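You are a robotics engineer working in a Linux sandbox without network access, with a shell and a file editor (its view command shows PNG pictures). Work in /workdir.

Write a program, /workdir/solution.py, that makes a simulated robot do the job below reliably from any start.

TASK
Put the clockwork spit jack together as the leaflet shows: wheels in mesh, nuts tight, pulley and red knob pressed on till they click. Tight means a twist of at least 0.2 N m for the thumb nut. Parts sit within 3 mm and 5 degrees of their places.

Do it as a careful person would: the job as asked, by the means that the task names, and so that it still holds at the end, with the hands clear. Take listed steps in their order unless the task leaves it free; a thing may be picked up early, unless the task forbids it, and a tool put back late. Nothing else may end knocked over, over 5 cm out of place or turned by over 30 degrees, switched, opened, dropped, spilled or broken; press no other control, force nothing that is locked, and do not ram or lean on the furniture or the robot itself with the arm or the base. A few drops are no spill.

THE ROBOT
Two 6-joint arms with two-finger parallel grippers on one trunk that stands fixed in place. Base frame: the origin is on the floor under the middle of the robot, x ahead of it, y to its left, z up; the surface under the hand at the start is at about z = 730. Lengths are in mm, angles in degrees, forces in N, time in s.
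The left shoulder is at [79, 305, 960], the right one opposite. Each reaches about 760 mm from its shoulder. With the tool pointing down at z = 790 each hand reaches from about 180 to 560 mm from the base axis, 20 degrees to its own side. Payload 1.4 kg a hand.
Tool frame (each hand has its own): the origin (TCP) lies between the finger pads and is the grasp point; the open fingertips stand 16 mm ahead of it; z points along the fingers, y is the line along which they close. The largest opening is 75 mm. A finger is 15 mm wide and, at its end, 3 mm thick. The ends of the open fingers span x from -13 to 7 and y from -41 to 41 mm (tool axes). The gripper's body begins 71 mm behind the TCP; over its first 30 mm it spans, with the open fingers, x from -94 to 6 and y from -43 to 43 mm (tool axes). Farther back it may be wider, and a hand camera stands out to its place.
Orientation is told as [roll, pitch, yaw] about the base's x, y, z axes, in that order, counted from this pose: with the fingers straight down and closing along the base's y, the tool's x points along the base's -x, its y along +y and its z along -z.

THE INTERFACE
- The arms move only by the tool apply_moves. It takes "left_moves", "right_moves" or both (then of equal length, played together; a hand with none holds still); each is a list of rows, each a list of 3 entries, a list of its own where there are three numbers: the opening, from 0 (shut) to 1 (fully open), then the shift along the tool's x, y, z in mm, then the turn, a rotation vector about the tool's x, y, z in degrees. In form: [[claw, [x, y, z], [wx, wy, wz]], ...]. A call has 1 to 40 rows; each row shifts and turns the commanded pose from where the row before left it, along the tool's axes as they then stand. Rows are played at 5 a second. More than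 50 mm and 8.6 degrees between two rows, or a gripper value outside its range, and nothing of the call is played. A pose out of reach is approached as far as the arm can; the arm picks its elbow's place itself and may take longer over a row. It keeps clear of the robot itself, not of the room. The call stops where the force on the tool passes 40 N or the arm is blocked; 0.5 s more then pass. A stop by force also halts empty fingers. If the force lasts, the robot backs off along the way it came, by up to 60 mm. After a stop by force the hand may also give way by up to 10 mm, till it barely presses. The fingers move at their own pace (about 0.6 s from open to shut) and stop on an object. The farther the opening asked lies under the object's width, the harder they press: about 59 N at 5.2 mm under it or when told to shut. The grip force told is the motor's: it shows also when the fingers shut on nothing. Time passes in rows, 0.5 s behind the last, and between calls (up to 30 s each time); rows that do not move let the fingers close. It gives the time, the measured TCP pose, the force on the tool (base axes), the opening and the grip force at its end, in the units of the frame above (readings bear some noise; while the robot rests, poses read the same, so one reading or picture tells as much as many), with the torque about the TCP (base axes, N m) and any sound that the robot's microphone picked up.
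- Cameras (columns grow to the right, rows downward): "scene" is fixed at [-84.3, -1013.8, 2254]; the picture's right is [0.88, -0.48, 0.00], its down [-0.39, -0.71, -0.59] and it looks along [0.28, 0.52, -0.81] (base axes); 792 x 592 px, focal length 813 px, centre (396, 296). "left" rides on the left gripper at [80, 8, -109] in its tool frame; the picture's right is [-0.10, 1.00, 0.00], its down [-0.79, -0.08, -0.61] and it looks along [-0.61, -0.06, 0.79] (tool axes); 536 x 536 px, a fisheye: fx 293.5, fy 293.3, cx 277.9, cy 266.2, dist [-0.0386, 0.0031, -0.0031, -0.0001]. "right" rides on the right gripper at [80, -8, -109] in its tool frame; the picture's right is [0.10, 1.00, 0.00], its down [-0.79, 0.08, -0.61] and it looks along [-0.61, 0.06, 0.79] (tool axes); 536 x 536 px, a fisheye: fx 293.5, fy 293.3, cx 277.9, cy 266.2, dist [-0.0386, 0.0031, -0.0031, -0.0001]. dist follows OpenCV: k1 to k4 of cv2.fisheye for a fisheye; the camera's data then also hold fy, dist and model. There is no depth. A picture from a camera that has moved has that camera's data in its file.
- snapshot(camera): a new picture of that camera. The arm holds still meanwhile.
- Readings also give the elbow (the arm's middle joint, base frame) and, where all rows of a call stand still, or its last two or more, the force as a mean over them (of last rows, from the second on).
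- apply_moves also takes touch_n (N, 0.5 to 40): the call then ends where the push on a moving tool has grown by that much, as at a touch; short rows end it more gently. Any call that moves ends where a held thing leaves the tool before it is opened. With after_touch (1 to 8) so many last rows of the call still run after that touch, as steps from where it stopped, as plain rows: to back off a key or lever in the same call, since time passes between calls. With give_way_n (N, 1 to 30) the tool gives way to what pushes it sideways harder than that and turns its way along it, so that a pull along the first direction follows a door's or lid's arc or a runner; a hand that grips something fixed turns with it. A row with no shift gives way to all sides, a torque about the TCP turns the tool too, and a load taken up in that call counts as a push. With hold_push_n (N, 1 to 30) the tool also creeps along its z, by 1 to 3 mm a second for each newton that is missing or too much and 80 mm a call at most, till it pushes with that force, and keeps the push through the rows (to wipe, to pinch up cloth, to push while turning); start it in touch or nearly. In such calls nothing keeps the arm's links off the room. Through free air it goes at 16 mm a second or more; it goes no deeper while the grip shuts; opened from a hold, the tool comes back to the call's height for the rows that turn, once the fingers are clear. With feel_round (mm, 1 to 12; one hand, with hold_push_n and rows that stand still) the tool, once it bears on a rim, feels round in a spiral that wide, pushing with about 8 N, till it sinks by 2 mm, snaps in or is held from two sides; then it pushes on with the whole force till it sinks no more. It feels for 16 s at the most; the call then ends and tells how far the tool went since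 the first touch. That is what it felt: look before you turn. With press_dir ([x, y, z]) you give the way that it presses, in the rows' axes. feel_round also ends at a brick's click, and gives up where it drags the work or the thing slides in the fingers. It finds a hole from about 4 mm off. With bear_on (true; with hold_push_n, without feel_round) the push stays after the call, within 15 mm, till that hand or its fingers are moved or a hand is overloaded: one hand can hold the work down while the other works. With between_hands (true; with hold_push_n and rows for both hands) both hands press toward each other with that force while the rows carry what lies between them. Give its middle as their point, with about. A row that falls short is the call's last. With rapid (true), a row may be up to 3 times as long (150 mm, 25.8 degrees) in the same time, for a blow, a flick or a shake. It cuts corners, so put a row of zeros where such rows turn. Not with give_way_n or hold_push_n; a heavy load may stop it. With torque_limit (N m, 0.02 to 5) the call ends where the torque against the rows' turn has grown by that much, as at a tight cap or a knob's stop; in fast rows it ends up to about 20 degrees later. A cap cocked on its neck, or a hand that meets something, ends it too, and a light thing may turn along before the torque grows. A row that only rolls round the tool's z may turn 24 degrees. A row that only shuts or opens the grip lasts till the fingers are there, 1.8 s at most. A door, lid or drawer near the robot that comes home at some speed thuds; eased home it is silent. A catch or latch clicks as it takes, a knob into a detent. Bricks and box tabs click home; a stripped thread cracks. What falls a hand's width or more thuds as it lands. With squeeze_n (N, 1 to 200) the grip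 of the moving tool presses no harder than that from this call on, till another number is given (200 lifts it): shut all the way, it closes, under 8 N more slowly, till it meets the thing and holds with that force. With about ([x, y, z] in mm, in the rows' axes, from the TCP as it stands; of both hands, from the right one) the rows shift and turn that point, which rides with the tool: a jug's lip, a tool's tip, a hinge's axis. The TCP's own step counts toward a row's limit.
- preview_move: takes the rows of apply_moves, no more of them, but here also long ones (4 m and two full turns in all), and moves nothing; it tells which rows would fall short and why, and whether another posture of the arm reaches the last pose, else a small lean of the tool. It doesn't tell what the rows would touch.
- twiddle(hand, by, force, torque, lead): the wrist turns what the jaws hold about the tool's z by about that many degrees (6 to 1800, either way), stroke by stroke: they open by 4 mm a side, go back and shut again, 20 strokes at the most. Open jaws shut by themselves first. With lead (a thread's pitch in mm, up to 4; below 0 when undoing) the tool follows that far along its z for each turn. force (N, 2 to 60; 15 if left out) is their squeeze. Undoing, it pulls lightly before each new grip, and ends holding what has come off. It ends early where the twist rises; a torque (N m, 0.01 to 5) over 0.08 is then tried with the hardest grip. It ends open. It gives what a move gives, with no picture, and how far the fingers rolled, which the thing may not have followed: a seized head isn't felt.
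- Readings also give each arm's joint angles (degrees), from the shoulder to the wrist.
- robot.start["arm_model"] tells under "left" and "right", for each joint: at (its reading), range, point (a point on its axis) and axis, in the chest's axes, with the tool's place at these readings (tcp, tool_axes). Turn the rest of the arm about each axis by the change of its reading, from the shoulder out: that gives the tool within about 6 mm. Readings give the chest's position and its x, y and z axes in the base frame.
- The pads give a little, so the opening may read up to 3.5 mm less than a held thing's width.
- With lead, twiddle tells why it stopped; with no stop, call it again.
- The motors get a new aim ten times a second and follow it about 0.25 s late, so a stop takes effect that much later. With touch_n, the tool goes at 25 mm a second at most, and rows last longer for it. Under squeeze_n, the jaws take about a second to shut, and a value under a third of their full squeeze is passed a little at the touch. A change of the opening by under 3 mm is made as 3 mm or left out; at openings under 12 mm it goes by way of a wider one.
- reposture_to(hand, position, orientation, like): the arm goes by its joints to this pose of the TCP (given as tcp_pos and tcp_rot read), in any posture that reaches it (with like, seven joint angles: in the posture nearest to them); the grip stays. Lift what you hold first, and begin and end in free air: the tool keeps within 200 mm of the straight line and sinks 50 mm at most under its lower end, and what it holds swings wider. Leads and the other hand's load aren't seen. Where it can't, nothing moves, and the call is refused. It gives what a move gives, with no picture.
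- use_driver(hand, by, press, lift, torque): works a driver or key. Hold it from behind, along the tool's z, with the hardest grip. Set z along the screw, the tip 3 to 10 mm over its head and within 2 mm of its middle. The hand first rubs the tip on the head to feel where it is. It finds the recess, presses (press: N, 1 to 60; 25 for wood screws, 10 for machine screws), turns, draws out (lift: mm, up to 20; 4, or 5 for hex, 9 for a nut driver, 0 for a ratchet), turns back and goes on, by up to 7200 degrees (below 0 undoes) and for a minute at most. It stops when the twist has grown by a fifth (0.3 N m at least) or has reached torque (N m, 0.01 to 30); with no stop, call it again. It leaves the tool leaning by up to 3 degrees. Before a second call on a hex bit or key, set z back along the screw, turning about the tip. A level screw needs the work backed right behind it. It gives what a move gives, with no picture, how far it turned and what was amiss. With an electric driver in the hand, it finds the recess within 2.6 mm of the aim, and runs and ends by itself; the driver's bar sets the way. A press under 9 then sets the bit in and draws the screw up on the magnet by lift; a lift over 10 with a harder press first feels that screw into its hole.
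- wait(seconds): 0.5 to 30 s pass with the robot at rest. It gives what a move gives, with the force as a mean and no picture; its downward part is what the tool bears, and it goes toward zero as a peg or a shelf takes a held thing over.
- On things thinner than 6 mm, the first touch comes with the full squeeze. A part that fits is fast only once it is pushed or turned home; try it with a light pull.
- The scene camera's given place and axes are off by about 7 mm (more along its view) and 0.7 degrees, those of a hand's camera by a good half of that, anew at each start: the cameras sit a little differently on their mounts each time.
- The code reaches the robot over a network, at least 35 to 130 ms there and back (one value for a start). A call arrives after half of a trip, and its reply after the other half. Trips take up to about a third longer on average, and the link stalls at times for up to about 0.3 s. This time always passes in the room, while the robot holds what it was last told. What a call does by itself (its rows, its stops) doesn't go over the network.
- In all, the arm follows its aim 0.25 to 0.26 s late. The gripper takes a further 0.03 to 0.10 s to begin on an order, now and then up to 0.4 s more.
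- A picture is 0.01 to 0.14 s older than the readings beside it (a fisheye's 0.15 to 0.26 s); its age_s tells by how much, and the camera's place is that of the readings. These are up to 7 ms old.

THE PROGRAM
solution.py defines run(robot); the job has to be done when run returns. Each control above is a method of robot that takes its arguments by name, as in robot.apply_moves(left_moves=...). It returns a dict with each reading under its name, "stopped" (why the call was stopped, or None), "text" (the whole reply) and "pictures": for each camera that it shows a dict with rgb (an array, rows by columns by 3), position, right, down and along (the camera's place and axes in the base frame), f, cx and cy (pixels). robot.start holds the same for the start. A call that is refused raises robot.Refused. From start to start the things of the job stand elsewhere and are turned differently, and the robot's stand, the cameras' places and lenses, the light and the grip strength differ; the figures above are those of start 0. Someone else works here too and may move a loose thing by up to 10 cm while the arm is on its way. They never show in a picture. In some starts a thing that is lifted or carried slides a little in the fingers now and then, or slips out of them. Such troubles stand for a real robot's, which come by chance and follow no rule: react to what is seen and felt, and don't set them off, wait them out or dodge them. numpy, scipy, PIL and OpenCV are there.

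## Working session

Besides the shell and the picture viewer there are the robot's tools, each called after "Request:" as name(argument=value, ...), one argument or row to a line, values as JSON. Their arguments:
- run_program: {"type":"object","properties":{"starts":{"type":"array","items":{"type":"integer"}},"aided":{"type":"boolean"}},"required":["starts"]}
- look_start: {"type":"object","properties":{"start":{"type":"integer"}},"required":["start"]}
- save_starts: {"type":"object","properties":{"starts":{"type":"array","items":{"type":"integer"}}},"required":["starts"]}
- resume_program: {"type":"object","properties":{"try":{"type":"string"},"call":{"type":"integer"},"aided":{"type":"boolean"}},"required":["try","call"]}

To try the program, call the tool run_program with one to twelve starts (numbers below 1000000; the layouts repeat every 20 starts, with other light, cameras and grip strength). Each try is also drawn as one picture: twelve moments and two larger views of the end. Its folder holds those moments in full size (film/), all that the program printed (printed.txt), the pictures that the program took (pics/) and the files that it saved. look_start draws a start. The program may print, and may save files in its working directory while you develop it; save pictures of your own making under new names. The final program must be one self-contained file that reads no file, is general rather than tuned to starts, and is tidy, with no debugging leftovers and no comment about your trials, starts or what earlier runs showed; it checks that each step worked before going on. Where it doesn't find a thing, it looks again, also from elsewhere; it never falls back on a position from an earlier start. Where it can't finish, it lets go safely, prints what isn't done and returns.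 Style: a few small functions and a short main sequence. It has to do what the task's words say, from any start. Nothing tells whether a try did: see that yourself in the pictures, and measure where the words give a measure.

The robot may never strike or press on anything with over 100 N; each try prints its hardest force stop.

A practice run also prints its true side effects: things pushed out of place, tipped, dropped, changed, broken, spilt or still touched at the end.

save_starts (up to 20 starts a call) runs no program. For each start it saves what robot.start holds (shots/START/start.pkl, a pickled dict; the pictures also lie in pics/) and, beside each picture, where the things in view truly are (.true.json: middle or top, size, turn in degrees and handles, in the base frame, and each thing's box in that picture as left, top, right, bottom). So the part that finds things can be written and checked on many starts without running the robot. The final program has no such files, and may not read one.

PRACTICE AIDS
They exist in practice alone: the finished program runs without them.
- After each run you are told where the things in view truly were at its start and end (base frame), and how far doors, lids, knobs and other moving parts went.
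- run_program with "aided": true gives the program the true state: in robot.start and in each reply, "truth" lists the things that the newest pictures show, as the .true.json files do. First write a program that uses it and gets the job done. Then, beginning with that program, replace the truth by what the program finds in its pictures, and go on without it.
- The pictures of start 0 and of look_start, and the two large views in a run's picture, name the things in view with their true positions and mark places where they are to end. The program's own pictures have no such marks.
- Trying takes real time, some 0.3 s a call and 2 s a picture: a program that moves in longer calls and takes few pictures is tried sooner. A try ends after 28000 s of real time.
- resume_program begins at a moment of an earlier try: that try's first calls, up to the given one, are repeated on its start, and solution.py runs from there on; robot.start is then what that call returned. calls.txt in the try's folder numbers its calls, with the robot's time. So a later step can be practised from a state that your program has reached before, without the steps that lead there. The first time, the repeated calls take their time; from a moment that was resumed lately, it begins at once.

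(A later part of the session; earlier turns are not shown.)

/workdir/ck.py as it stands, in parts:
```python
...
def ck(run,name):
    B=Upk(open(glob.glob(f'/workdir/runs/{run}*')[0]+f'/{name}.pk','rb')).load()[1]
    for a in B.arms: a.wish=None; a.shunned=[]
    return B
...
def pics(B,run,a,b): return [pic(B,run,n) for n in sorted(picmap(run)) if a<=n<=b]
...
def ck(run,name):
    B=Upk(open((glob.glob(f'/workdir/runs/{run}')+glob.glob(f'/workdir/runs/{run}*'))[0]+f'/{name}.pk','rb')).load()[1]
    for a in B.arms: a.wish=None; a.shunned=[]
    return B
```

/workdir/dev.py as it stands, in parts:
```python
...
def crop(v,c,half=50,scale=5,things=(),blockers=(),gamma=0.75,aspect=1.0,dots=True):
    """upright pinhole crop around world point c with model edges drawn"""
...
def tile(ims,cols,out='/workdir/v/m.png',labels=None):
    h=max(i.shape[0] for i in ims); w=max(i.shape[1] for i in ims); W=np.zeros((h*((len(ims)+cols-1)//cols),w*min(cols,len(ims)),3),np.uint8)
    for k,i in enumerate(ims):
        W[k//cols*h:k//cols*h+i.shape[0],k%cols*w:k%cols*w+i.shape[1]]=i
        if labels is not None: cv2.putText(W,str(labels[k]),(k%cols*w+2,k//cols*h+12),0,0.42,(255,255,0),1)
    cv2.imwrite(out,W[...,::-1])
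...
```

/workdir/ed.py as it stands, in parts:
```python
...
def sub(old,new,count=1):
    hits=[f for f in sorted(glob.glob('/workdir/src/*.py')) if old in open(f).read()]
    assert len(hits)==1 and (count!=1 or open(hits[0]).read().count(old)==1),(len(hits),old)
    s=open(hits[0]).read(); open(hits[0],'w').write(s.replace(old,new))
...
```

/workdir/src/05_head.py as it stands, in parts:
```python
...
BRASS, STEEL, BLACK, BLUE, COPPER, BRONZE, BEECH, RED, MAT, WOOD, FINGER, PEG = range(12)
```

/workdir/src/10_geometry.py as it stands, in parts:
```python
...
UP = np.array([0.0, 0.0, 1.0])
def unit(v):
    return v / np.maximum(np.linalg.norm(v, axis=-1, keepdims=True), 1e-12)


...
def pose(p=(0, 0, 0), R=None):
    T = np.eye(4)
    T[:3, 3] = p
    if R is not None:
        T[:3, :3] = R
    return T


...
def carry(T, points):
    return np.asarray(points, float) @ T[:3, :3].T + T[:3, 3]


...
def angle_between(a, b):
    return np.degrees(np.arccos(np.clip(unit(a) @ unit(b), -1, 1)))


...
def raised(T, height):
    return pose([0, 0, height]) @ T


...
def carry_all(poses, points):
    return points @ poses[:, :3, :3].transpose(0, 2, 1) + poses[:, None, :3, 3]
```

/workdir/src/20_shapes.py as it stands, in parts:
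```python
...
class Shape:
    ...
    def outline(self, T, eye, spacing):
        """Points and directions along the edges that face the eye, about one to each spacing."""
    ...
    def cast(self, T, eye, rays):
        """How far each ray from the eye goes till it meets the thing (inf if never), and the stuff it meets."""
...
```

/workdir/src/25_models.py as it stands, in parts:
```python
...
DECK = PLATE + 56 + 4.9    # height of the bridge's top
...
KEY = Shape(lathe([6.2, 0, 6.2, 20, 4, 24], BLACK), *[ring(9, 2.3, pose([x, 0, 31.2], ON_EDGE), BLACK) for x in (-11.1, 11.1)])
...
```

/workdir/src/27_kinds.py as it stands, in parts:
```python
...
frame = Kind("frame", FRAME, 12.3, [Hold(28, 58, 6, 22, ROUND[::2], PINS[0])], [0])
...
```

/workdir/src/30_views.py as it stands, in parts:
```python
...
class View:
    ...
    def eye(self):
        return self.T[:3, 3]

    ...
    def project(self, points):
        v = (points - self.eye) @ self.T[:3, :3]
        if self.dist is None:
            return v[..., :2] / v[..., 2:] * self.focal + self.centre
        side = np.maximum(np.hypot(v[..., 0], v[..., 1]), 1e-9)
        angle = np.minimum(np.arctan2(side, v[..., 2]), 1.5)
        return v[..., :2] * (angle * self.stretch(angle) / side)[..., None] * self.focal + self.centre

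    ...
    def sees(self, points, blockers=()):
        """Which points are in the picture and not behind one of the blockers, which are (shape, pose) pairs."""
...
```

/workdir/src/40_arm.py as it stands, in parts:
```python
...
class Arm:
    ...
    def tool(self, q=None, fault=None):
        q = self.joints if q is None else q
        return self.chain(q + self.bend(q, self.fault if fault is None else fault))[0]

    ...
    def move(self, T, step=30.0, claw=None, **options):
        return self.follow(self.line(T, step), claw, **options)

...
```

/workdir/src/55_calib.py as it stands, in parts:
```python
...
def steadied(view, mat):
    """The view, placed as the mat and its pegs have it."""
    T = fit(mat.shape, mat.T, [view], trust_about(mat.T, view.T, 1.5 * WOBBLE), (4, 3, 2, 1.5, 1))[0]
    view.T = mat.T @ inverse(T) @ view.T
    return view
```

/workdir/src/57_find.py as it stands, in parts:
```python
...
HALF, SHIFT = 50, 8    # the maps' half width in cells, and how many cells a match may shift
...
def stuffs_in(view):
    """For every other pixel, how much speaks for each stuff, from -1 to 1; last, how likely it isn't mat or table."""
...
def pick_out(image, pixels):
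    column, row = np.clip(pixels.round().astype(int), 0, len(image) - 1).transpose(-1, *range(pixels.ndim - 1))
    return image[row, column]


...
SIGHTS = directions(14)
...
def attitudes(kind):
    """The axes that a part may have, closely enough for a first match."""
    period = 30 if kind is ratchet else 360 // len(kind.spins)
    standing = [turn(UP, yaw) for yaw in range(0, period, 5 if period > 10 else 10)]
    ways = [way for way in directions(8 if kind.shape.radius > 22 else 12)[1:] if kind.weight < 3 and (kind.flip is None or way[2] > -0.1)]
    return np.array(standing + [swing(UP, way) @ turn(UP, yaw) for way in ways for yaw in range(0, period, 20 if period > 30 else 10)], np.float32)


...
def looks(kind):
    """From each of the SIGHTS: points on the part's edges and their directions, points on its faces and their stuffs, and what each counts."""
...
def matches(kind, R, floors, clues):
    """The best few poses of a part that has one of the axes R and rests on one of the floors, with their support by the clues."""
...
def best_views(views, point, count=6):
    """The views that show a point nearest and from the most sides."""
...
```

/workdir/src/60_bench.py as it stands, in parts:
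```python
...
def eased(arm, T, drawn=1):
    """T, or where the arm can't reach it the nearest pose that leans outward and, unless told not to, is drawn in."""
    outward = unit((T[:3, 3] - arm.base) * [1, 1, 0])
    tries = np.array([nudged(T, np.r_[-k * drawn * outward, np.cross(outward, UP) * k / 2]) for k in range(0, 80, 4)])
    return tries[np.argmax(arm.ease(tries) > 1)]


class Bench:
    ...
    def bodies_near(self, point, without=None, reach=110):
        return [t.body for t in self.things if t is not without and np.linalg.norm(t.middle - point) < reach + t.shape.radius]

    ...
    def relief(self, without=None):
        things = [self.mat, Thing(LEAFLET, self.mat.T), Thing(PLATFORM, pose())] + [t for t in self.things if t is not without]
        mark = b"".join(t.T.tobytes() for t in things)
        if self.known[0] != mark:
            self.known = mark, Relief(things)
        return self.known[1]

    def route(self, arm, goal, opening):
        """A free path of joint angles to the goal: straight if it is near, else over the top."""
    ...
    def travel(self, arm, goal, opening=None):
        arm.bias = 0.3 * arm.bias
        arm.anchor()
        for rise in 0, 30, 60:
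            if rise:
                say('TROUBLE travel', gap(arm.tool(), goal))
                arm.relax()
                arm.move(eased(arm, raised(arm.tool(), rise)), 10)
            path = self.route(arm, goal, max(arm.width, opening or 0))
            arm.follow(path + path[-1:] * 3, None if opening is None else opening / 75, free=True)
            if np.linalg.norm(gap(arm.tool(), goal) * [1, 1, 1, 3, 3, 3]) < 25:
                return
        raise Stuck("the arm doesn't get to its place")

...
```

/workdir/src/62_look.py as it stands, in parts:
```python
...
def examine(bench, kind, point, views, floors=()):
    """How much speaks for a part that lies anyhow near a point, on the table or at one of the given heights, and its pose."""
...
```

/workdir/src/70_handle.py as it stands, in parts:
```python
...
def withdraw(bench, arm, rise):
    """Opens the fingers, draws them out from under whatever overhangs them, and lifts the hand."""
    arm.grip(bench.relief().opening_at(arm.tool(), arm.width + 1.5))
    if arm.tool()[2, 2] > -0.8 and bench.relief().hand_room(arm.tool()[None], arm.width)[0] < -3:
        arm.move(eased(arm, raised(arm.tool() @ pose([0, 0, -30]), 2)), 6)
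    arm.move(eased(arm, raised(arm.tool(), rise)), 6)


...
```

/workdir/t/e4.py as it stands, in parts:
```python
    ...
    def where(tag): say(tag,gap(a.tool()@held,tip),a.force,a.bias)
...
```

```bash
cd /workdir && cat src/57_find.py src/30_views.py src/50_fit.py
```

```text
# ---------------------------------------------------------------- telling the parts apart

# For each stuff, the mean of its tints against the mat's, and their spread.
TINTS = np.array([[(0.01, 0.66, -0.94, 1.8), (0.04, 0.17, 0.42, 0.7)], [(0.03, 0.04, -0.56, 2.1), (0.03, 0.10, 0.35, 0.6)],
                  [(0.05, 0.06, -1.70, 2.0), (0.08, 0.14, 0.37, 0.7)], [(-0.04, -0.19, -1.5, 1.3), (0.03, 0.06, 0.45, 0.7)],
                  [(0.48, 0.47, -1.28, 2.1), (0.10, 0.15, 0.30, 0.6)], [(0.11, 0.46, -0.99, 2.2), (0.04, 0.14, 0.42, 0.7)],
                  [(0.10, 0.44, -0.49, 1.4), (0.03, 0.06, 0.29, 0.6)], [(0.85, 0.06, -1.11, 2.4), (0.22, 0.09, 0.39, 0.6)],
                  [(0.00, 0.01, -0.10, 0.8), (0.02, 0.04, 0.25, 0.35)], [(0.11, 0.32, -0.42, 0.85), (0.04, 0.05, 0.24, 0.35)]], np.float32)
HALF, SHIFT = 50, 8    # the maps' half width in cells, and how many cells a match may shift
FACE_AREA = 8.0        # square millimetres of face that count like one millimetre of edge


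def white_of(views, mat):
    """The mat's tints in the pictures of one camera."""
    points = carry(mat.T, [[x, y, 0] for x in range(-110, 111, 20) for y in range(-430, 431, 20)])
    tints = np.concatenate([sample(view.tints(), view.project(points)[None])[0][view.sees(points)] for view in views])
    return np.median(tints, 0) * np.float32([1, 1, 1, 0])


@lru_cache(40)
def stuffs_in(view):
    """For every other pixel, how much speaks for each stuff, from -1 to 1; last, how likely it isn't mat or table."""
    tints = (view.tints() - view.arm.white)[::2, ::2]
    odds = np.dstack([1 / np.prod((1 + ((tints - mean) / spread) ** 2 / 5) ** 3 * spread, 2) for mean, spread in TINTS])
    odds /= odds.sum(2, keepdims=True)
    parts = odds[..., :MAT].sum(2)
    odds[..., STEEL] += 0.06 * odds[..., [WOOD, BEECH, BRONZE]].sum(2)    # it may mirror the table
    clues = np.dstack([np.clip(np.log(odds[..., :MAT] + 1e-6) / 2.5 + 1, -1, 1), parts])
    return (100 * clues).astype(np.int8)


def pick_out(image, pixels):
    column, row = np.clip(pixels.round().astype(int), 0, len(image) - 1).transpose(-1, *range(pixels.ndim - 1))
    return image[row, column]


def clutter(views, grid, bodies):
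    """How surely something besides the bodies stands on each point of a level grid."""
    points = grid[:, :, None] + np.outer([-6, 6, 20, 34, 44], UP)
    pixels, votes, voters = np.indices((268, 268)).T.reshape(-1, 2) * 2.0, 0, 0
    for view in views:
        free = view.sees(view.eye + 900 * view.rays(pixels), bodies[1:]).reshape(268, 268).astype(np.uint8)
        column, row = (view.trace(*bodies[0], spacing=1.5)[1] / 2).round().astype(int).T
        free[row, column] = 0
        at = view.project(points) / 2
        weight = pick_out(cv2.erode(free, np.ones((5, 5))), at) * np.clip((400 - np.linalg.norm(points - view.eye, axis=-1)) / 100, 0, 1)
        votes, voters = votes + weight * pick_out(stuffs_in(view)[..., -1], at) / 100, voters + weight
    share = cv2.GaussianBlur(votes, (0, 0), 1.2) / (cv2.GaussianBlur(voters, (0, 0), 1.2) + 0.5)
    return cv2.GaussianBlur(np.maximum(share.max(2), 1.3 * share.mean(2)), (0, 0), 1)


def directions(step):
    """Unit vectors all round, about so many degrees apart."""
    tilts = np.linspace(0, 180, 2 * round(90 / step) + 1)
    return np.array([turn(UP, azimuth) @ turn([0, 1, 0], tilt)[:, 2] for tilt in tilts
                     for azimuth in np.linspace(0, 360, int(360 / step * np.sin(np.radians(tilt))) + 1, endpoint=False)])


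SIGHTS = directions(14)


@cache
def attitudes(kind):
    """The axes that a part may have, closely enough for a first match."""
    period = 30 if kind is ratchet else 360 // len(kind.spins)
    standing = [turn(UP, yaw) for yaw in range(0, period, 5 if period > 10 else 10)]
    ways = [way for way in directions(8 if kind.shape.radius > 22 else 12)[1:] if kind.weight < 3 and (kind.flip is None or way[2] > -0.1)]
    return np.array(standing + [swing(UP, way) @ turn(UP, yaw) for way in ways for yaw in range(0, period, 20 if period > 30 else 10)], np.float32)


@cache
def looks(kind):
    """From each of the SIGHTS: points on the part's edges and their directions, points on its faces and their stuffs, and what each counts."""
    shape, found = kind.shape, []
    for way in SIGHTS:
        eye, step = shape.middle + 300 * way, shape.radius / 12
        points, along = shape.outline(np.eye(4), eye, step)
        shown = shape.cast(np.eye(4), eye, unit(points - eye))[0] > np.linalg.norm(points - eye, axis=1) - 0.8
        rays = unit(shape.middle + (np.indices((25, 25, 1)).T.reshape(-1, 3) - [12, 12, 0]) @ swing(UP, way).T * step - eye)
        depth, stuff = shape.cast(np.eye(4), eye, rays)
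        edge, face = (np.flatnonzero(ok)[np.linspace(0, ok.sum() - 1, count).astype(int)] for ok, count in ((shown, 56), (stuff >= 0, 28)))
        found.append((np.vstack([points[edge], eye + rays[face] * depth[face, None]]), along[edge], stuff[face],
                      [shown.sum() * step / 56, (stuff >= 0).sum() * step ** 2 / 28 / FACE_AREA]))
    return [np.array(column, np.float32) for column in zip(*found)]


class Evidence:
    """What speaks in a view for edges in eight directions and for each stuff, on a level plane round a centre."""

    def __init__(self, view, centre, blockers, cell=1.6):
        self.eye, self.centre, self.cell = view.eye.astype(np.float32), centre, cell
        picture, grid = top_view(view, centre[:2] - (HALF + 0.25) * cell, centre[:2] + (HALF - 0.5) * cell, centre[2], cell / 2)
        slopes, grid, angles = slopes_of(picture), grid[::2, ::2] + [cell / 4, cell / 4, 0], np.arange(8) * np.pi / 4
        across = np.maximum(2 * slopes @ np.float32([np.cos(angles), -np.sin(angles)]) - np.linalg.norm(slopes, axis=2, keepdims=True), 0)
        edges = cv2.resize(cv2.GaussianBlur(across / (across + 3.5 ** 2), (0, 0), 0.9), grid.shape[:2], interpolation=cv2.INTER_AREA)
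        edges = 2 * (edges - 0.7 * cv2.GaussianBlur(edges, (0, 0), 2.5)) - 0.2
        free = view.sees((1.2 * grid - 0.2 * view.eye).reshape(-1, 3), blockers).reshape(*grid.shape[:2], 1)
        maps = np.dstack([60 * edges, 0.6 * pick_out(stuffs_in(view), view.project(grid) / 2)[..., :MAT]]) * free
        self.windows = sliding_window_view(maps.transpose(2, 0, 1).astype(np.int8, order="C"), (2 * SHIFT + 1,) * 2, (1, 2))

    def support(self, kind, poses):
        """For each pose and each level shift of it, how many millimetres of edge, or their worth in faces, bear it out."""
        poses = poses.astype(np.float32)
        R, eye, centre = poses[:, :3, :3], self.eye, self.centre
        sights = (np.einsum("nji,nj->ni", R, eye - poses[:, :3, 3]) - kind.shape.middle) @ SIGHTS.T
        points, along, stuff, worth = (column[sights.argmax(1)] for column in looks(kind))
        rays, along = carry_all(poses, points) - eye, along @ R.transpose(0, 2, 1)
        slant = rays[..., :2] / (rays[..., 2:] + 1e-6)
        cells = (eye[:2] + slant * (centre[2] - eye[2]) - centre[:2]) / self.cell + (HALF - SHIFT + 0.5)
        cells = np.clip(cells, 0, 2 * (HALF - SHIFT) - 1).astype(int)
        along = along[..., :2] - slant[:, :along.shape[1]] * along[..., 2:]
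        channel = np.c_[np.round(np.arctan2(along[..., 1], along[..., 0]) * 8 / np.pi) % 8, 8 + stuff].astype(int)
        parts = np.split(self.windows[channel, cells[..., 0], cells[..., 1]], [along.shape[1]], 1)
        return sum(part.sum(1, dtype=np.int16) * (worth[:, k, None, None] / 60) for k, part in enumerate(parts))


def cell_for(kind):
    return max(1.6, kind.shape.radius / 32)


def matches(kind, R, floors, clues):
    """The best few poses of a part that has one of the axes R and rests on one of the floors, with their support by the clues."""
    poses = np.tile(np.eye(4, dtype=np.float32), (len(floors), len(R), 1, 1))
    poses[..., :3, :3], poses[..., :2, 3] = R, clues[0].centre[:2] - (R @ kind.shape.middle)[:, :2]
    poses[..., 2, 3] = np.subtract.outer(floors, (R[:, 2] @ kind.shape.corners.T).min(1))
    poses, scores = poses.reshape(-1, 4, 4), 0
    for k, clue in enumerate(clues):
        scores = scores + np.concatenate([clue.support(kind, part) for part in np.array_split(poses, len(poses) // 300 + 1)])
        best = np.argsort(-scores.max((1, 2)))[:max(30, len(poses) // (4 if k else 1))]
        poses, scores = poses[best], scores[best]
    shifts = np.transpose(np.unravel_index(scores.reshape(len(poses), -1).argmax(1), scores.shape[1:])) - SHIFT
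    poses[:, :2, 3] += shifts * clues[0].cell
    return poses.astype(float), scores.max((1, 2)) / len(clues)


def recognise(kind, R, centre, floors, views, blockers):
    """How much speaks for a part near the centre, and its likeliest pose; R are the axes to begin from."""
    clues, guesses, best = [Evidence(view, centre, blockers, cell_for(kind)) for view in views], [], (0.0, None)
    for T in matches(kind, R, floors, clues)[0]:
        if all((np.array(kind.apart(T, other)) > (3, 20)).any() or upright(T, 1) != upright(other, 1) for other in guesses):
            guesses.append(T)
    for guess in guesses[:5] + [T for T in guesses[5:] if upright(T, 1)][:1]:
        tilt = 0.3 if abs(guess[2, 2]) > 0.9998 else 8 if len(views) > 1 else 2
        T, share, _ = fit(kind.shape, guess, views, np.array([3, 3, 0.7 + tilt / 10, tilt, tilt, 8]), (3, 2, 1.5, 1, 1, 1), blockers)
        borne = np.mean([clue.support(kind, T[None])[0, SHIFT, SHIFT] for clue in clues])
        usual = 1.15 if upright(guess, 1) else 1 if T[2, 2] > -0.3 or kind.flip is not None else 0.9
        best = max(best, (share * borne * usual, kind.nearest(T, guess)), key=lambda b: b[0])
    return best


def best_views(views, point, count=6):
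    """The views that show a point nearest and from the most sides."""
    around = point + 22 * np.vstack([np.eye(3), -np.eye(3)])
    merits = {view: view.sees(around).mean() ** 2 / np.linalg.norm(view.eye - point) ** 2 for view in views}
    chosen = []
    while len(chosen) < count and max(merits.values(), default=0) > 450 ** -2:
        chosen.append(max(merits, key=merits.get))
        merits = {view: merit * min(1, 0.5 + angle_between(view.eye - point, chosen[-1].eye - point) / 60) for view, merit in merits.items() if view not in chosen}
    return chosen
# ---------------------------------------------------------------- pictures

class View:
    """A picture with the pose T of its camera; masks are the things that ride with the camera."""

    def __init__(self, picture, T=None):
        self.rgb = picture["rgb"]
        self.focal = np.array([picture["f"], picture.get("fy", picture["f"])])
        self.centre = np.array([picture["cx"], picture["cy"]])
        self.dist = picture.get("dist")
        axes = np.array([picture["right"], picture["down"], picture["along"]]).T
        self.told = pose(picture["position"], Rotation.from_matrix(axes).as_matrix())
        self.T = self.told if T is None else T
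        self.masks = []

    @property
    @lru_cache(14)
    def slopes(self):
        return slopes_of(self.rgb)

    def tints(self):
        """Redness, yellowness, brightness and grain at each pixel, all as logarithms."""
        red, green, blue = cv2.split(np.log(cv2.GaussianBlur(self.rgb.astype(np.float32), (0, 0), 0.8) + 8))
        grain = cv2.GaussianBlur(np.log(np.sqrt(np.linalg.norm(self.slopes, axis=2)) + 1), (0, 0), 1.5)
        return np.dstack([red - green - 0.38 * (green - blue), green - blue, (red + green + blue) / 3, grain])

    @property
    def eye(self):
        return self.T[:3, 3]

    def stretch(self, angle):
        return np.polyval([*self.dist[::-1], 1], angle * angle)

    def project(self, points):
        v = (points - self.eye) @ self.T[:3, :3]
        if self.dist is None:
            return v[..., :2] / v[..., 2:] * self.focal + self.centre
        side = np.maximum(np.hypot(v[..., 0], v[..., 1]), 1e-9)
        angle = np.minimum(np.arctan2(side, v[..., 2]), 1.5)
        return v[..., :2] * (angle * self.stretch(angle) / side)[..., None] * self.focal + self.centre

    def rays(self, pixels):
        flat = (pixels - self.centre) / self.focal
        if self.dist is None:
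            return unit(np.concatenate([flat, np.ones_like(flat[..., :1])], -1)) @ self.T[:3, :3].T
        angle = bent = np.maximum(np.linalg.norm(flat, axis=-1, keepdims=True), 1e-9)
        for _ in range(5):
            angle = bent / self.stretch(angle)
        return np.concatenate([flat * np.sin(angle) / bent, np.cos(angle)], -1) @ self.T[:3, :3].T

    def inside(self, pixels, border=4):
        ok = ((pixels > border) & (pixels < np.array(self.rgb.shape[1::-1]) - border)).all(-1)
        return ok if self.dist is None else ok & (np.linalg.norm(pixels - self.centre, axis=-1) < LENS_CIRCLE - border)

    def sees(self, points, blockers=()):
        """Which points are in the picture and not behind one of the blockers, which are (shape, pose) pairs."""
        ok = self.inside(self.project(points))
        far = np.linalg.norm(points - self.eye, axis=1)
        rays = (points - self.eye) / far[:, None]
        for shape, T in [(s, self.T @ M) for s, M in self.masks] + list(blockers):
            ok[ok] = shape.cast(T, self.eye, rays[ok])[0] > far[ok] - 0.8
        return ok

    def trace(self, shape, T, blockers=(), spacing=3.0):
        """Points on the visible edges of a thing, their pixels, the normals there, and the pixels moved per mm."""
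        size = np.linalg.norm(carry(T, shape.middle) - self.eye) / self.focal[0]
        points, along = shape.outline(T, self.eye, spacing * size)
        ok = self.sees(points, [(shape, T), *blockers])
        points, along = points[ok], along[ok]
        pixels = self.project(points)
        rates = self.project(points + 0.01 * np.eye(3)[:, None]) * 100 - pixels * 100
        normals = unit(np.einsum("kni,nk->ni", rates, along))[:, ::-1] * [1, -1]
        return points, pixels, normals, np.einsum("kni,ni->nk", rates, normals)

    def edges_near(self, pixels, normals, reach):
        """Along each normal: the offsets in pixels of like-turned edges, and how clear they are (0 to 1)."""
        steps = np.arange(-reach - 1, reach + 2.0)
        slopes = sample(self.slopes, pixels[:, None] + normals[:, None] * steps[:, None])
        twice = np.c_[normals[:, 0] ** 2 - normals[:, 1] ** 2, 2 * normals[:, 0] * normals[:, 1]]
        across = np.sqrt(np.maximum(2 * np.einsum("nsi,ni->ns", slopes, twice) - np.linalg.norm(slopes, axis=2), 0))
        before, here, after = across[:, :-2], across[:, 1:-1], across[:, 2:]
        peak = (here > before) & (here >= after)
        shift = 0.5 * (before - after) / np.minimum(before + after - 2 * here, -1e-6)
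        return steps[1:-1] + np.where(peak, shift, 0), np.where(peak, here ** 2 / (here ** 2 + 4.0 ** 2), 0)

    def pull(self, shape, T, blockers, blur, about=None):
        """Normal equations for the step that lays a thing's edges on the picture's, and how many found one."""
        points, pixels, normals, rates = self.trace(shape, T, blockers)
        if len(points) < 4:
            return np.zeros((6, 6)), np.zeros(6), 0.0, 0
        offsets, clear = self.edges_near(pixels, normals, int(3 * blur + 1))
        odds = clear * np.exp(-0.5 * (offsets / blur) ** 2)
        weight = odds.sum(1) / (odds.sum(1) + 0.25)
        miss = (odds * offsets).sum(1) / (odds.sum(1) + 1e-9)
        J = np.c_[rates, np.radians(np.cross(points - (T[:3, 3] if about is None else about), rates))]
        scaled = J.T * weight / (2 * blur) ** 2
        return scaled @ J, scaled @ miss, odds.max(1).sum(), len(points)


def slopes_of(rgb):
    """Squared colour slope at each pixel, as a vector at twice the slope's angle."""
    soft = cv2.GaussianBlur(rgb.astype(np.float32), (0, 0), 0.6)
    gx, gy = (cv2.Scharr(soft, -1, *way, scale=1 / 32) for way in ((1, 0), (0, 1)))
    return np.dstack([(gx * gx - gy * gy).mean(2), 2 * (gx * gy).mean(2)])


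def sample(image, pixels):
    return cv2.remap(image, pixels.astype(np.float32), None, cv2.INTER_LINEAR, borderMode=cv2.BORDER_REPLICATE)
# ---------------------------------------------------------------- fitting

LOOSE = np.array([20, 20, 20, 10, 10, 10.0])


def fit(shape, T, views, spread=LOOSE, blurs=(4, 3, 2, 1.5, 1, 1, 0.7), blockers=(), start=None):
    """Lays a thing's edges on those in the views, from a guess that is good to spread (mm and degrees).

    Gives the pose, the share of its edges that were found, and the information on the pose."""
    guess, T = T, T if start is None else start
    trust = np.diag(1 / np.square(spread)) if np.ndim(spread) == 1 else spread
    for blur in blurs:
        H, g, found, count = (sum(x) for x in zip(*[v.pull(shape, T, blockers, blur) for v in views]))
        T = nudged(T, np.linalg.solve(H + trust, g + trust @ gap(guess, T)))
    return T, found / max(count, 20), H


def trust_about(T, about, spread):
    """The information on a pose T whose doubts are given at another pose, in the axes of that one."""
    A = np.kron(np.eye(2), about[:3, :3].T) @ lever(about[:3, 3] - T[:3, 3])
    return A.T / np.square(spread) @ A


def top_view(view, low, high, z, size):
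    """The picture as it lies on a level plane, with x along rows and y along columns; and the plane's points."""
    grid = np.stack(np.meshgrid(np.arange(low[0], high[0], size), np.arange(low[1], high[1], size), [z], indexing="ij"), -1)[:, :, 0]
    return sample(view.rgb, view.project(grid)), grid
```

```bash
cd /workdir && cat src/05_head.py src/10_geometry.py src/20_shapes.py src/55_calib.py; cat ed.py
```

```text
from collections import namedtuple
from contextlib import suppress
from functools import cache, cached_property, lru_cache
from itertools import product

import cv2
import numpy as np
from numpy.lib.stride_tricks import sliding_window_view
from scipy.spatial.transform import Rotation

LENS_CIRCLE = 300
BRASS, STEEL, BLACK, BLUE, COPPER, BRONZE, BEECH, RED, MAT, WOOD, FINGER, PEG = range(12)
# ---------------------------------------------------------------- geometry

UP = np.array([0.0, 0.0, 1.0])


def unit(v):
    return v / np.maximum(np.linalg.norm(v, axis=-1, keepdims=True), 1e-12)


def turn(axis, degrees=1.0):
    """Rotation matrix for the rotation vector axis * degrees."""
    return cv2.Rodrigues(np.radians(np.asarray(axis, float) * degrees))[0]


def turn_of(R):
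    """Rotation vector of a matrix, in degrees."""
    return Rotation.from_matrix(R[:3, :3]).as_rotvec(degrees=True)


def pose(p=(0, 0, 0), R=None):
    T = np.eye(4)
    T[:3, 3] = p
    if R is not None:
        T[:3, :3] = R
    return T


def inverse(T):
    return pose(-T[:3, :3].T @ T[:3, 3], T[:3, :3].T)


def carry(T, points):
    return np.asarray(points, float) @ T[:3, :3].T + T[:3, 3]


def nudged(T, step, about=None):
    """T shifted by step[:3] (mm) and turned by step[3:] (degrees) about a point, all in outer axes."""
    about = T[:3, 3] if about is None else about
    R = turn(step[3:])
    return pose(about + step[:3] + R @ (T[:3, 3] - about), R @ T[:3, :3])


def gap(A, B):
    """The step that takes pose B to pose A."""
    return np.r_[A[:3, 3] - B[:3, 3], turn_of(A[:3, :3] @ B[:3, :3].T)]


def swing(a, b):
    """The least rotation that takes direction a to direction b."""
    axis = np.cross(a, b)
    angle = np.degrees(np.arctan2(np.linalg.norm(axis), a @ b))
    return turn(unit(axis if np.linalg.norm(axis) > 1e-9 else np.cross(a, [0.6, 0.8, 0.0])), angle)


def angle_between(a, b):
    return np.degrees(np.arccos(np.clip(unit(a) @ unit(b), -1, 1)))


def heading(v):
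    return np.degrees(np.arctan2(v[1], v[0]))


def wrap(angle, period=360.0):
    return (angle + period / 2) % period - period / 2


def spin(axis, degrees, vectors):
    """Each vector turned about one unit axis by its own angle."""
    angle, vectors = np.radians(degrees)[..., None], np.asarray(vectors, float)
    along = (vectors @ axis)[..., None] * axis
    return along + (vectors - along) * np.cos(angle) + np.cross(axis, vectors) * np.sin(angle)


def spun(axis, a, b):
    """The angles about a unit axis that take the vectors a toward the vectors b."""
    return np.degrees(np.arctan2(np.cross(a, b) @ axis, (a * b).sum(-1) - (a @ axis) * (b @ axis)))


def raised(T, height):
    return pose([0, 0, height]) @ T


def level(T, height):
    return pose([*T[:2, 3], height], turn(UP, heading(T[:3, 0])))


def upright(T, within):
    return angle_between(T[:3, 2], UP) < within


def lever(offset):
    """Takes a step about one point to the same step about a point that lies off it by offset."""
    A = np.eye(6)
    A[:3, 3:] = np.radians(np.cross(np.eye(3), offset)).T
    return A


def carry_all(poses, points):
    return points @ poses[:, :3, :3].transpose(0, 2, 1) + poses[:, None, :3, 3]
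# ---------------------------------------------------------------- shapes of things

Piece = namedtuple("Piece", "edges sharp solids patches")    # an edge: its ends and the normals of both its faces


class Shape:
    """A rigid thing: edges that a camera may see, convex solids that hide what lies behind them, and a skin."""

    def __init__(self, *pieces):
        self.edges, self.sharp = np.concatenate([p.edges for p in pieces]), np.concatenate([p.sharp for p in pieces])
        self.patches, solids = [q for p in pieces for q in p.patches], [s for p in pieces for s in p.solids]
        self.planes = np.concatenate([planes for planes, _ in solids])
        self.first = np.cumsum([0] + [len(planes) for planes, _ in solids[:-1]])
        self.stuff = np.array([stuff for _, stuff in solids])
        self.corners = self.edges[:, 0]
        self.middle, self.half = (self.corners.min(0) + self.corners.max(0)) / 2, np.ptp(self.corners, axis=0) / 2
        self.radius = np.linalg.norm(self.corners - self.middle, axis=1).max()

    def placed(self, T):
        """The thing as a piece of a larger one."""
        edges = self.edges @ T[:3, :3].T + np.outer([1, 1, 0, 0], T[:3, 3])
        solids = zip(np.split(self.planes * [1, 1, 1, -1] @ inverse(T) * [1, 1, 1, -1], self.first[1:]), self.stuff)
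        return Piece(edges, self.sharp, list(solids), carry(T, self.patches))

    def distance(self, points):
        """About how far points in the thing's own axes lie outside it."""
        heights = self.planes[:, :3].astype(np.float32) @ points.T.astype(np.float32) - self.planes[:, 3:].astype(np.float32)
        return np.maximum(np.maximum.reduceat(heights, self.first).min(0), (np.abs(points - self.middle) - self.half).max(1))

    @cache
    def skin(self, spacing):
        """Points all over the surface, about so far apart."""
        def between(a, b):
            return np.linspace(a, b, int(np.linalg.norm(b - a, axis=-1).max() / spacing) + 2)

        points = np.concatenate([self.corners, *[between(*between(*patch).transpose(1, 0, 2)).reshape(-1, 3) for patch in self.patches]])
        return points[np.unique(np.round(points / spacing) @ [1, 2e3, 4e6], return_index=True)[1]].astype(np.float32)

    def outline(self, T, eye, spacing):
        """Points and directions along the edges that face the eye, about one to each spacing."""
        a, b, n1, n2 = self.edges.transpose(1, 0, 2)
        look = carry(inverse(T), eye) - a
        one, two = (look * n1).sum(1) > 0, (look * n2).sum(1) > 0
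        shown = (one != two) | (self.sharp & one)
        a, step = a[shown], (b - a)[shown]
        ends = np.cumsum(np.linalg.norm(np.cross(step, unit(look[shown])), axis=1))
        at = np.arange(spacing / 2, ends[-1], spacing)
        i = np.searchsorted(ends, at)
        share = 1 - (ends[i] - at) / np.diff(np.r_[0, ends])[i]
        return carry(T, a[i] + step[i] * share[:, None]), unit(step[i]) @ T[:3, :3].T

    def cast(self, T, eye, rays):
        """How far each ray from the eye goes till it meets the thing (inf if never), and the stuff it meets."""
        eye, rays = carry(inverse(T), eye), rays @ T[:3, :3]
        depth, stuff = np.full(len(rays), np.inf), np.full(len(rays), -1)
        near = np.linalg.norm(np.cross(rays, self.middle - eye), axis=1) < self.radius
        if near.any():
            rate = (self.planes[:, :3] @ rays[near].T).astype(np.float32) + np.float32(1e-9)
            reach = (self.planes[:, 3] - self.planes[:, :3] @ eye).astype(np.float32)[:, None] / rate
            enter = np.maximum.reduceat(np.where(rate < 0, reach, 0), self.first)
            leave = np.minimum.reduceat(np.where(rate > 0, reach, np.inf), self.first)
            enter[enter >= leave] = np.inf
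            depth[near] = enter.min(0)
            stuff[near] = np.where(np.isfinite(depth[near]), self.stuff[enter.argmin(0)], -1)
        return depth, stuff


def stack(rings, stuff, solid=True):
    """A piece whose skin runs through rings of points, from below to above, each counter-clockwise."""
    rings = np.asarray(rings, float)
    beside = np.roll(rings, -1, 1)
    sides = unit(np.cross(beside[1:] - rings[:-1], rings[1:] - beside[:-1]))
    lids = [unit(np.cross(r, np.roll(r, -1, 0)).sum(0)) for r in rings]
    faces = np.concatenate([[np.tile(-lids[0], (rings.shape[1], 1))], sides, [np.tile(lids[-1], (rings.shape[1], 1))]])
    edges = np.concatenate([np.stack([rings, beside, faces[:-1], faces[1:]], 2).reshape(-1, 4, 3),
                            np.stack([rings[:-1], rings[1:], np.roll(sides, 1, 1), sides], 2).reshape(-1, 4, 3)])
    solids = []
    for k in range(len(sides) if solid else 0):
        if (rings[k + 1].mean(0) - rings[k].mean(0)) @ lids[k] > 0.05:
            normals = np.vstack([sides[k], -lids[k], lids[k + 1]])
            solids.append((np.c_[normals, (rings[k:k + 2].reshape(-1, 3) @ normals.T).max(0)], stuff))
    closed = np.concatenate([0 * rings[:1] + rings[0].mean(0), rings, 0 * rings[:1] + rings[-1].mean(0)])
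    pairs = np.stack([closed, np.roll(closed, -1, 1)], 2)
    return Piece(edges, (edges[:, 2] * edges[:, 3]).sum(1) < 0.6, solids, np.stack([pairs[:-1], pairs[1:]], 2).reshape(-1, 2, 2, 3))


def lathe(profile, stuff, at=(0, 0), T=np.eye(4), sides=20, solid=True):
    """A round piece about an upright axis; the profile lists radius, height, radius, height and so on."""
    angles = (np.arange(sides) + 0.5) * 2 * np.pi / sides
    ring = np.c_[np.cos(angles), np.sin(angles), 0 * angles] / np.cos(np.pi / sides) ** 0.7
    return stack([carry(T, ring * r + [*at, z]) for r, z in np.reshape(profile, (-1, 2))], stuff, solid)


def slab(polygon, low, high, stuff, T=np.eye(4)):
    return stack([carry(T, [[x, y, z] for x, y in polygon]) for z in (low, high)], stuff)


def block(x0, x1, y0, y1, low, high, stuff, T=np.eye(4)):
    return slab([(x0, y0), (x1, y0), (x1, y1), (x0, y1)], low, high, stuff, T)


def hole(radius, z, at=(0, 0), facing=1, sides=20):
    """The rim of a bore in a face that looks up (facing 1) or down (-1)."""
    edges = lathe([radius, z, radius, z + 1], 0, at, sides=sides).edges[:sides]
    edges[:, 2:] = facing * UP
    return Piece(edges, np.ones(sides, bool), [], [])


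def rounded(piece):
    """A piece whose creases don't show."""
    return piece._replace(sharp=piece.sharp & False)


def unseen(piece):
    """A piece that takes up room, but whose edges are too ragged to look for."""
    return rounded(piece)._replace(edges=piece.edges * [[1], [1], [0], [0]])


def ring(major, minor, T, stuff):
    """A ring about T's z axis."""
    section = [[major + minor * np.cos(a), 0, -minor * np.sin(a)] for a in np.arange(8) * np.pi / 4]
    return rounded(stack([carry(T @ pose(R=turn(UP, angle)), section) for angle in range(0, 361, 24)], stuff))
# ---------------------------------------------------------------- calibration

FAULT_SPREAD = np.array([1.0, 0.8, 0.8, 2.5, 2.0, 2.5, 3.0, 3.0, 4.5, 0.45, 0.45, 0.45])
WOBBLE = np.array([0.5, 0.5, 0.5, 0.08, 0.08, 0.08])    # of a calibrated camera's pose
Sighting = namedtuple("Sighting", "view thing seen information")    # seen is the thing's pose in the camera's axes


def find_mount(arm, views):
    """Finds the camera's place on its mount from the fingers, which the views show at several openings."""
    trust, best = np.diag(FAULT_SPREAD[6:] ** -2), (0, None, None)
    for offset in [np.zeros(3), *np.eye(3) * 5, *np.eye(3) * -5]:
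        T = pose(offset)
        for blur in (4, 3, 2, 1.5, 1, 0.7):
            pulls = []
            for view in views:
                view.T, view.masks = arm.lens, []
                pulls.append(view.pull(fingers(round(view.width)), T, [(PALM, T)], blur))
            H, g, found, _ = (sum(x) for x in zip(*pulls))
            A = lever(arm.lens[:3, 3])
            T = nudged(T, np.linalg.solve(H / 4 + A.T @ trust @ A, g / 4 - A.T @ trust @ A @ gap(T, np.eye(4))))
        best = max(best, (found, gap(inverse(T) @ arm.lens, arm.lens), np.linalg.inv(A).T @ H @ np.linalg.inv(A) / 4), key=lambda b: b[0])
    arm.fault[6:], arm.mount_seen = best[1], best[1:]


def find_frame(view):
    """The frame's pose from its black plate, with no guess to start from; and how well it fits."""
    picture, grid = top_view(view, (150, -520), (860, 520), MAT_TOP + PLATE, 3.0)
    shown = view.sees(grid.reshape(-1, 3)).reshape(grid.shape[:2])
    dark = (picture.max(2) < 0.42 * np.percentile(picture.max(2)[shown], 85)) & shown
    dark = cv2.morphologyEx(dark.astype(np.uint8), cv2.MORPH_CLOSE, np.ones((3, 3)))
    dark = cv2.morphologyEx(dark, cv2.MORPH_OPEN, cv2.getStructuringElement(cv2.MORPH_ELLIPSE, (7, 7)))
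    best = (None, 0.0, None)
    for contour in cv2.findContours(dark, cv2.RETR_EXTERNAL, cv2.CHAIN_APPROX_SIMPLE)[0]:
        box = cv2.boxPoints(cv2.minAreaRect(contour))[:, ::-1] * 3.0 + grid[0, 0, :2]
        short, long = sorted(np.diff(box[:3], axis=0), key=np.linalg.norm)
        if 170 < np.linalg.norm(long) < 270 and 85 < np.linalg.norm(short) < 155:
            for yaw in heading(long) + np.array([0, 180]):
                guess = pose([*box.mean(0), MAT_TOP], turn(UP, yaw))
                tried = fit(FRAME, guess, [view], np.array([20, 20, 20, 4, 4, 6]), (6, 5, 4, 3, 3, 2, 2, 1.5, 1, 1, 0.7))
                best = max(best, tried, key=lambda b: b[1])
    return best


def calibrate(arms, sightings):
    """Finds each arm's fault, and where the sighted things stand; they are taken to be level."""
    things, size = list(dict.fromkeys(s.thing for s in sightings)), len(FAULT_SPREAD)
    for turns in range(6):
        H = np.diag(np.r_[np.tile(FAULT_SPREAD ** -2, len(arms)), np.full(3 * len(things), 0.01)])
        g, misses = -H @ np.r_[np.concatenate([arm.fault for arm in arms]), np.zeros(3 * len(things))], []
        for k, arm in enumerate(arms):
            mount = slice(size * k + 6, size * k + 12)
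            H[mount, mount] += arm.mount_seen[1]
            g[mount] += arm.mount_seen[1] @ (arm.mount_seen[0] - arm.fault[6:12])
        for view, thing, seen, information in sightings:
            arm, k = view.arm, size * arms.index(view.arm)
            arm.own(view, view.q, view.width)
            A, J = lever(thing.T[:3, 3] - view.eye), np.zeros((6, len(g)))
            tool, J[:, k:k + 6] = arm.rates(view.q + arm.bend(view.q, arm.fault), thing.T[:3, 3])
            J[:, k + 6:k + 12] = A @ np.kron(np.eye(2), tool[:3, :3])
            J[[0, 1, 5], size * len(arms) + 3 * things.index(thing) + np.arange(3)] = -1
            weight = np.linalg.inv(np.linalg.inv(information + 1e-4 * np.eye(6)) + A * WOBBLE ** 2 @ A.T)
            miss = gap(thing.T, view.T @ seen)
            misses.append(miss @ weight @ miss)
            weight /= 1 + misses[-1] / max(15, 2 * np.median(misses)) if turns else 1
            H, g = H + J.T @ weight @ J, g + J.T @ weight @ miss
        steps = np.split(np.linalg.solve(H, g), [size * len(arms)])
        for arm, step in zip(arms, steps[0].reshape(-1, size)):
            arm.fault = arm.fault + step
        for thing, (x, y, yaw) in zip(things, steps[1].reshape(-1, 3)):
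            thing.T = nudged(thing.T, np.array([x, y, 0, 0, 0, yaw]))
    return np.array(misses)


def sightings_of(thing, views, blockers=(), spread=np.array([3, 3, 3, 1, 1, 1.0]), blurs=(3, 2, 1.5, 1, 0.7, 0.7)):
    """Where each of the views that show a thing well has it."""
    fits = [(view, *fit(thing.shape, thing.T, [view], spread, blurs, blockers)) for view in views]
    return [Sighting(view, thing, inverse(view.T) @ T, information) for view, T, score, information in fits if score > 0.4]


def find_mat(views, near):
    """The mat's pose from its pale top; its middle lies near the given point."""
    votes = 0
    for view in views:
        picture, grid = top_view(view, (250, -700), (850, 700), MAT_TOP, 5.0)
        shown = view.sees(grid.reshape(-1, 3)).reshape(grid.shape[:2])
        paleness = picture[..., 2] / (picture[..., 0] + 20.0)
        wood, pale = np.percentile(paleness[shown], [25, 85])
        votes = votes + shown * np.sign(paleness - (wood + pale) / 2) * (picture.max(2) > 70)
    inner, outer = (cv2.boxFilter(np.sign(votes), -1, size, normalize=False) for size in ((177, 49), (183, 55)))
    T = pose(grid.reshape(-1, 3)[np.where(np.linalg.norm(grid - near, axis=2) < 150, 4 * inner - 3 * outer, -np.inf).argmax()])
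    return fit(MAT_SHAPE, T, views, np.array([10, 10, 0.01, 0.01, 0.01, 2]), (8, 6, 5, 4, 3, 2, 2, 1.5))


def steadied(view, mat):
    """The view, placed as the mat and its pegs have it."""
    T = fit(mat.shape, mat.T, [view], trust_about(mat.T, view.T, 1.5 * WOBBLE), (4, 3, 2, 1.5, 1))[0]
    view.T = mat.T @ inverse(T) @ view.T
    return view
import glob
def sub(old,new,count=1):
    hits=[f for f in sorted(glob.glob('/workdir/src/*.py')) if old in open(f).read()]
    assert len(hits)==1 and (count!=1 or open(hits[0]).read().count(old)==1),(len(hits),old)
    s=open(hits[0]).read(); open(hits[0],'w').write(s.replace(old,new))
def fn(name,new):
    """replaces a top-level function (or a method, given with its indent) by new text"""
    import re
    ind=name[:len(name)-len(name.lstrip())]; name=name.strip()
    pat=re.compile(rf'^{ind}def {name}\(.*?(?=^\s{{0,{len(ind)}}}[^\s]|\Z)' if 0 else rf'^{ind}def {name}\([^\n]*\n(?:{ind}    [^\n]*\n|\n(?={ind}    ))*',re.M)
    hits=[f for f in sorted(glob.glob('/workdir/src/*.py')) if pat.search(open(f).read())]
    assert len(hits)==1,(name,hits)
    s=open(hits[0]).read(); assert len(pat.findall(s))==1,name
    open(hits[0],'w').write(pat.sub(lambda m:(new.strip('\n')+'\n') if new else '',s))
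```

```bash
cd /workdir && cp -r src src_043 && cat > _e.py <<'E'
from ed import *
sub('''            path = self.route(arm, goal, max(arm.width, opening or 0))
''','''            path = self.route(arm, goal, max(arm.width, opening or 0))
            if arm.thing is self.frame:    # in one call, since a stretched arm that pauses under this load counts as blocked
                path = path[::-(len(path) // 33 + 1)][::-1]
''')
sub('''        arm.move(eased(arm, raised(arm.tool() @ pose([0, 0, -30]), 2)), 6)
''','''        arm.move(eased(arm, pose(-12 * unit(arm.tool()[:3, 2] * [1, 1, 0])) @ arm.tool()), 3)
        arm.move(eased(arm, arm.tool() @ pose([0, 0, -20])), 6)
''')
sub('''class Evidence:
''','''def expected_in(view, grid, bodies):
    """The stuff of the bodies that a view has at each point of a grid (-1 for none), and whether it lies in front of the point."""
    far = np.linalg.norm(grid - view.eye, axis=2)
    depths, stuffs = np.array([shape.cast(T, view.eye, unit(grid - view.eye).reshape(-1, 3)) for shape, T in bodies]).transpose(1, 0, 2)
    return np.take_along_axis(stuffs, depths.argmin(0)[None], 0).reshape(far.shape), depths.min(0).reshape(far.shape) < far - 6


class Evidence:
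''')
sub('''        free = view.sees((1.2 * grid - 0.2 * view.eye).reshape(-1, 3), blockers).reshape(*grid.shape[:2], 1)
        maps = np.dstack([60 * edges, 0.6 * pick_out(stuffs_in(view), view.project(grid) / 2)[..., :MAT]]) * free
''','''        maps = np.dstack([60 * edges, 0.6 * pick_out(stuffs_in(view), view.project(grid) / 2)[..., :MAT]])
        if any(shape.cast(T, centre, -UP[None])[0][0] < np.inf for shape, T in blockers):    # on top of them, what they don't explain counts
            stuff, hidden = expected_in(view, grid, blockers)
            known, rays = np.dstack([np.zeros(edges.shape, bool), stuff[..., None] == np.arange(MAT)]), []
            for body in blockers:
                points, along = body[0].outline(body[1], view.eye, cell / 2)
                ok = view.sees(points, blockers)
                cells, channel = self.place(points[ok], along[ok])
                known[cells[:, 0] + SHIFT, cells[:, 1] + SHIFT, channel] = True
            known = cv2.dilate((known | np.dstack([np.roll(known[..., :8], 1, 2) | np.roll(known[..., :8], -1, 2), known[..., 8:]])).astype(np.uint8), np.ones((3, 3)))
            maps = np.where(known, np.minimum(maps, 0), maps) * (view.sees(grid.reshape(-1, 3)).reshape(hidden.shape) & ~hidden)[..., None]
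        else:
            maps *= view.sees((1.2 * grid - 0.2 * view.eye).reshape(-1, 3), blockers).reshape(*grid.shape[:2], 1)
''')
sub('''    def support(self, kind, poses):
''','''    def place(self, points, along):
        """The windows in which points show, and the ways in which edges run that go along these directions at the first of them."""
        rays = points - self.eye
        slant = rays[..., :2] / (rays[..., 2:] + 1e-6)
        cells = (self.eye[:2] + slant * (self.centre[2] - self.eye[2]) - self.centre[:2]) / self.cell + (HALF - SHIFT + 0.5)
        along = along[..., :2] - slant[..., :along.shape[-2], :] * along[..., 2:]
        return np.clip(cells, 0, 2 * (HALF - SHIFT) - 1).astype(int), (np.round(np.arctan2(along[..., 1], along[..., 0]) * 8 / np.pi) % 8).astype(int)

    def support(self, kind, poses):
''')
sub('''        R, eye, centre = poses[:, :3, :3], self.eye, self.centre
        sights = (np.einsum("nji,nj->ni", R, eye - poses[:, :3, 3]) - kind.shape.middle) @ SIGHTS.T
        points, along, stuff, worth = (column[sights.argmax(1)] for column in looks(kind))
        rays, along = carry_all(poses, points) - eye, along @ R.transpose(0, 2, 1)
        slant = rays[..., :2] / (rays[..., 2:] + 1e-6)
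        cells = (eye[:2] + slant * (centre[2] - eye[2]) - centre[:2]) / self.cell + (HALF - SHIFT + 0.5)
        cells = np.clip(cells, 0, 2 * (HALF - SHIFT) - 1).astype(int)
        along = along[..., :2] - slant[:, :along.shape[1]] * along[..., 2:]
        channel = np.c_[np.round(np.arctan2(along[..., 1], along[..., 0]) * 8 / np.pi) % 8, 8 + stuff].astype(int)
        parts = np.split(self.windows[channel, cells[..., 0], cells[..., 1]], [along.shape[1]], 1)
''','''        sights = (np.einsum("nji,nj->ni", poses[:, :3, :3], self.eye - poses[:, :3, 3]) - kind.shape.middle) @ SIGHTS.T
        points, along, stuff, worth = (column[sights.argmax(1)] for column in looks(kind))
        cells, ways = self.place(carry_all(poses, points), along @ poses[:, :3, :3].transpose(0, 2, 1))
        parts = np.split(self.windows[np.c_[ways, 8 + stuff.astype(int)], cells[..., 0], cells[..., 1]], [ways.shape[1]], 1)
''')
sub(''', stuff[..., None] == np.arange(MAT)]), []''',''', stuff[..., None] == np.arange(MAT)])''')
sub('''known, rays = np.dstack''','''known = np.dstack''')
E
python3 _e.py && cat > _s.py <<'E'
from ck import *
import time
np.set_printoptions(precision=1,suppress=True,linewidth=220)
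run='043_start31'; B=ck(run,'s13'); B.things=[t for t in B.things if t.kind is not key]
V=[steadied(v,B.mat) for v in pics(B,run,977,988)]; V2=[steadied(v,B.mat) for v in pics(B,run,989,1000)]
print(len(V),len(V2), B.frame.T[:3,3])
p=carry(B.frame.T,[-88,13,DECK+20]); print(p)
ims=[]
for W in V,V2:
  for fl in [804],[804,809,814,819]:
    t=time.time(); m,T=examine(B,key,p,W,fl); print(fl,m,T is not None and (carry(T,KEY.middle),angle_between(T[:3,2],UP)),time.time()-t)
    if T is not None: ims.append(crop(W[0],p,50,[(KEY,T)]))
tile(ims)
E
grep -n "def crop" -A3 dev.py; grep -n "def tile" -A5 dev.py; export OMP_NUM_THREADS=1 OPENBLAS_NUM_THREADS=1; python3 _s.py
```

```text
8:def crop(v,c,half=50,scale=5,things=(),blockers=(),gamma=0.75,aspect=1.0,dots=True):
9-    """upright pinhole crop around world point c with model edges drawn"""
10-    c=np.array(c,float); z=unit(c-v.eye); x=unit(np.cross(z,UP)) if abs(z[2])<0.97 else unit(np.cross(z,-v.T[:3,1])*-1); y=np.cross(z,x)
11-    H=int(2*half*scale); W=int(H*aspect)
21:def tile(ims,cols,out='/workdir/v/m.png',labels=None):
22-    h=max(i.shape[0] for i in ims); w=max(i.shape[1] for i in ims); W=np.zeros((h*((len(ims)+cols-1)//cols),w*min(cols,len(ims)),3),np.uint8)
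23-    for k,i in enumerate(ims):
24-        W[k//cols*h:k//cols*h+i.shape[0],k%cols*w:k%cols*w+i.shape[1]]=i
25-        if labels is not None: cv2.putText(W,str(labels[k]),(k%cols*w+2,k//cols*h+12),0,0.42,(255,255,0),1)
26-    cv2.imwrite(out,W[...,::-1])
4 4 [308.2  -0.2 731.7]
[328.9  86.4 825.6]
[804] 47.38150820364323 (array([328.8,  82.6, 817.9]), np.float64(80.466050638197)) 2.2565300464630127Traceback (most recent call last):
  File "/workdir/_s.py", line 12, in <module>
    if T is not None: ims.append(crop(W[0],p,50,[(KEY,T)]))
                                 ~~~~^^^^^^^^^^^^^^^^^^^^^
  File "/workdir/dev.py", line 11, in crop
    H=int(2*half*scale); W=int(H*aspect)
TypeError: int() argument must be a string, a bytes-like object or a real number, not 'list'
```

```bash
cd /workdir && sed -i 's/crop(W\[0\],p,50,\[(KEY,T)\])/crop(W[0],p,50,3,[(KEY,T)])/; s/tile(ims)/tile(ims,4)/' _s.py && cat >> _s.py <<'E'
# false matches of each kind anywhere on the jack
rel=B.relief()
for kind in barrel,small_wheel,fly,pillar,nut,ratchet,pawl,key,pulley,bell,knob:
    out=[]; t=time.time()
    for x,y in product(range(-96,97,24),range(-48,49,24)):
        q=carry(B.frame.T,[x,y,0]); around=q+np.array([[a,b,0] for a in (-8,0,8) for b in (-8,0,8)])
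        fl=np.unique(np.round(rel.tops[0][rel.cells(around)]/5)*5)[:3]
        q[2]=fl.mean()+10
        bv=best_views(V2,q); bodies=B.bodies_near(q)
        if not bv: continue
        P,s=matches(kind,attitudes(kind),fl,[Evidence(v,q,bodies) for v in bv]); out.append((s[0],x,y,carry(P[0],kind.shape.middle),fl))
    out.sort(key=lambda o:-o[0]); t=time.time()-t
    print(kind.name,round(t),[(round(o[0]),o[1],o[2],round(examine(B,kind,o[3],V2,o[4])[0])) for o in out[:5]],flush=True)
E
export OMP_NUM_THREADS=1 OPENBLAS_NUM_THREADS=1; timeout 550 python3 _s.py | grep -v "##"
```

```text
4 4 [308.2  -0.2 731.7]
[328.9  86.4 825.6]
[804] 47.38150820364323 (array([328.8,  82.6, 817.9]), np.float64(80.466050638197)) 2.2110676765441895
[804, 809, 814, 819] 57.085922237776636 (array([328.4,  82.7, 819.1]), np.float64(86.29773422763174)) 3.1785330772399902
[804] 43.979641424500095 (array([327.6,  82.3, 818.3]), np.float64(82.3881432318589)) 1.5816280841827393
[804, 809, 814, 819] 62.67898478311537 (array([328.3,  82.5, 819.2]), np.float64(86.67949999368052)) 3.4351212978363037
spring barrel 14 [(14, 72, 24, 0), (13, 96, 24, 0), (5, 72, -24, 0), (3, 48, -24, 1), (-3, -48, 24, 0)]
small wheel 14 [(8, 96, 24, 0), (7, 48, 24, 0), (7, 72, 24, 4), (2, -96, 24, 0), (-2, 96, 48, 9)]
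```

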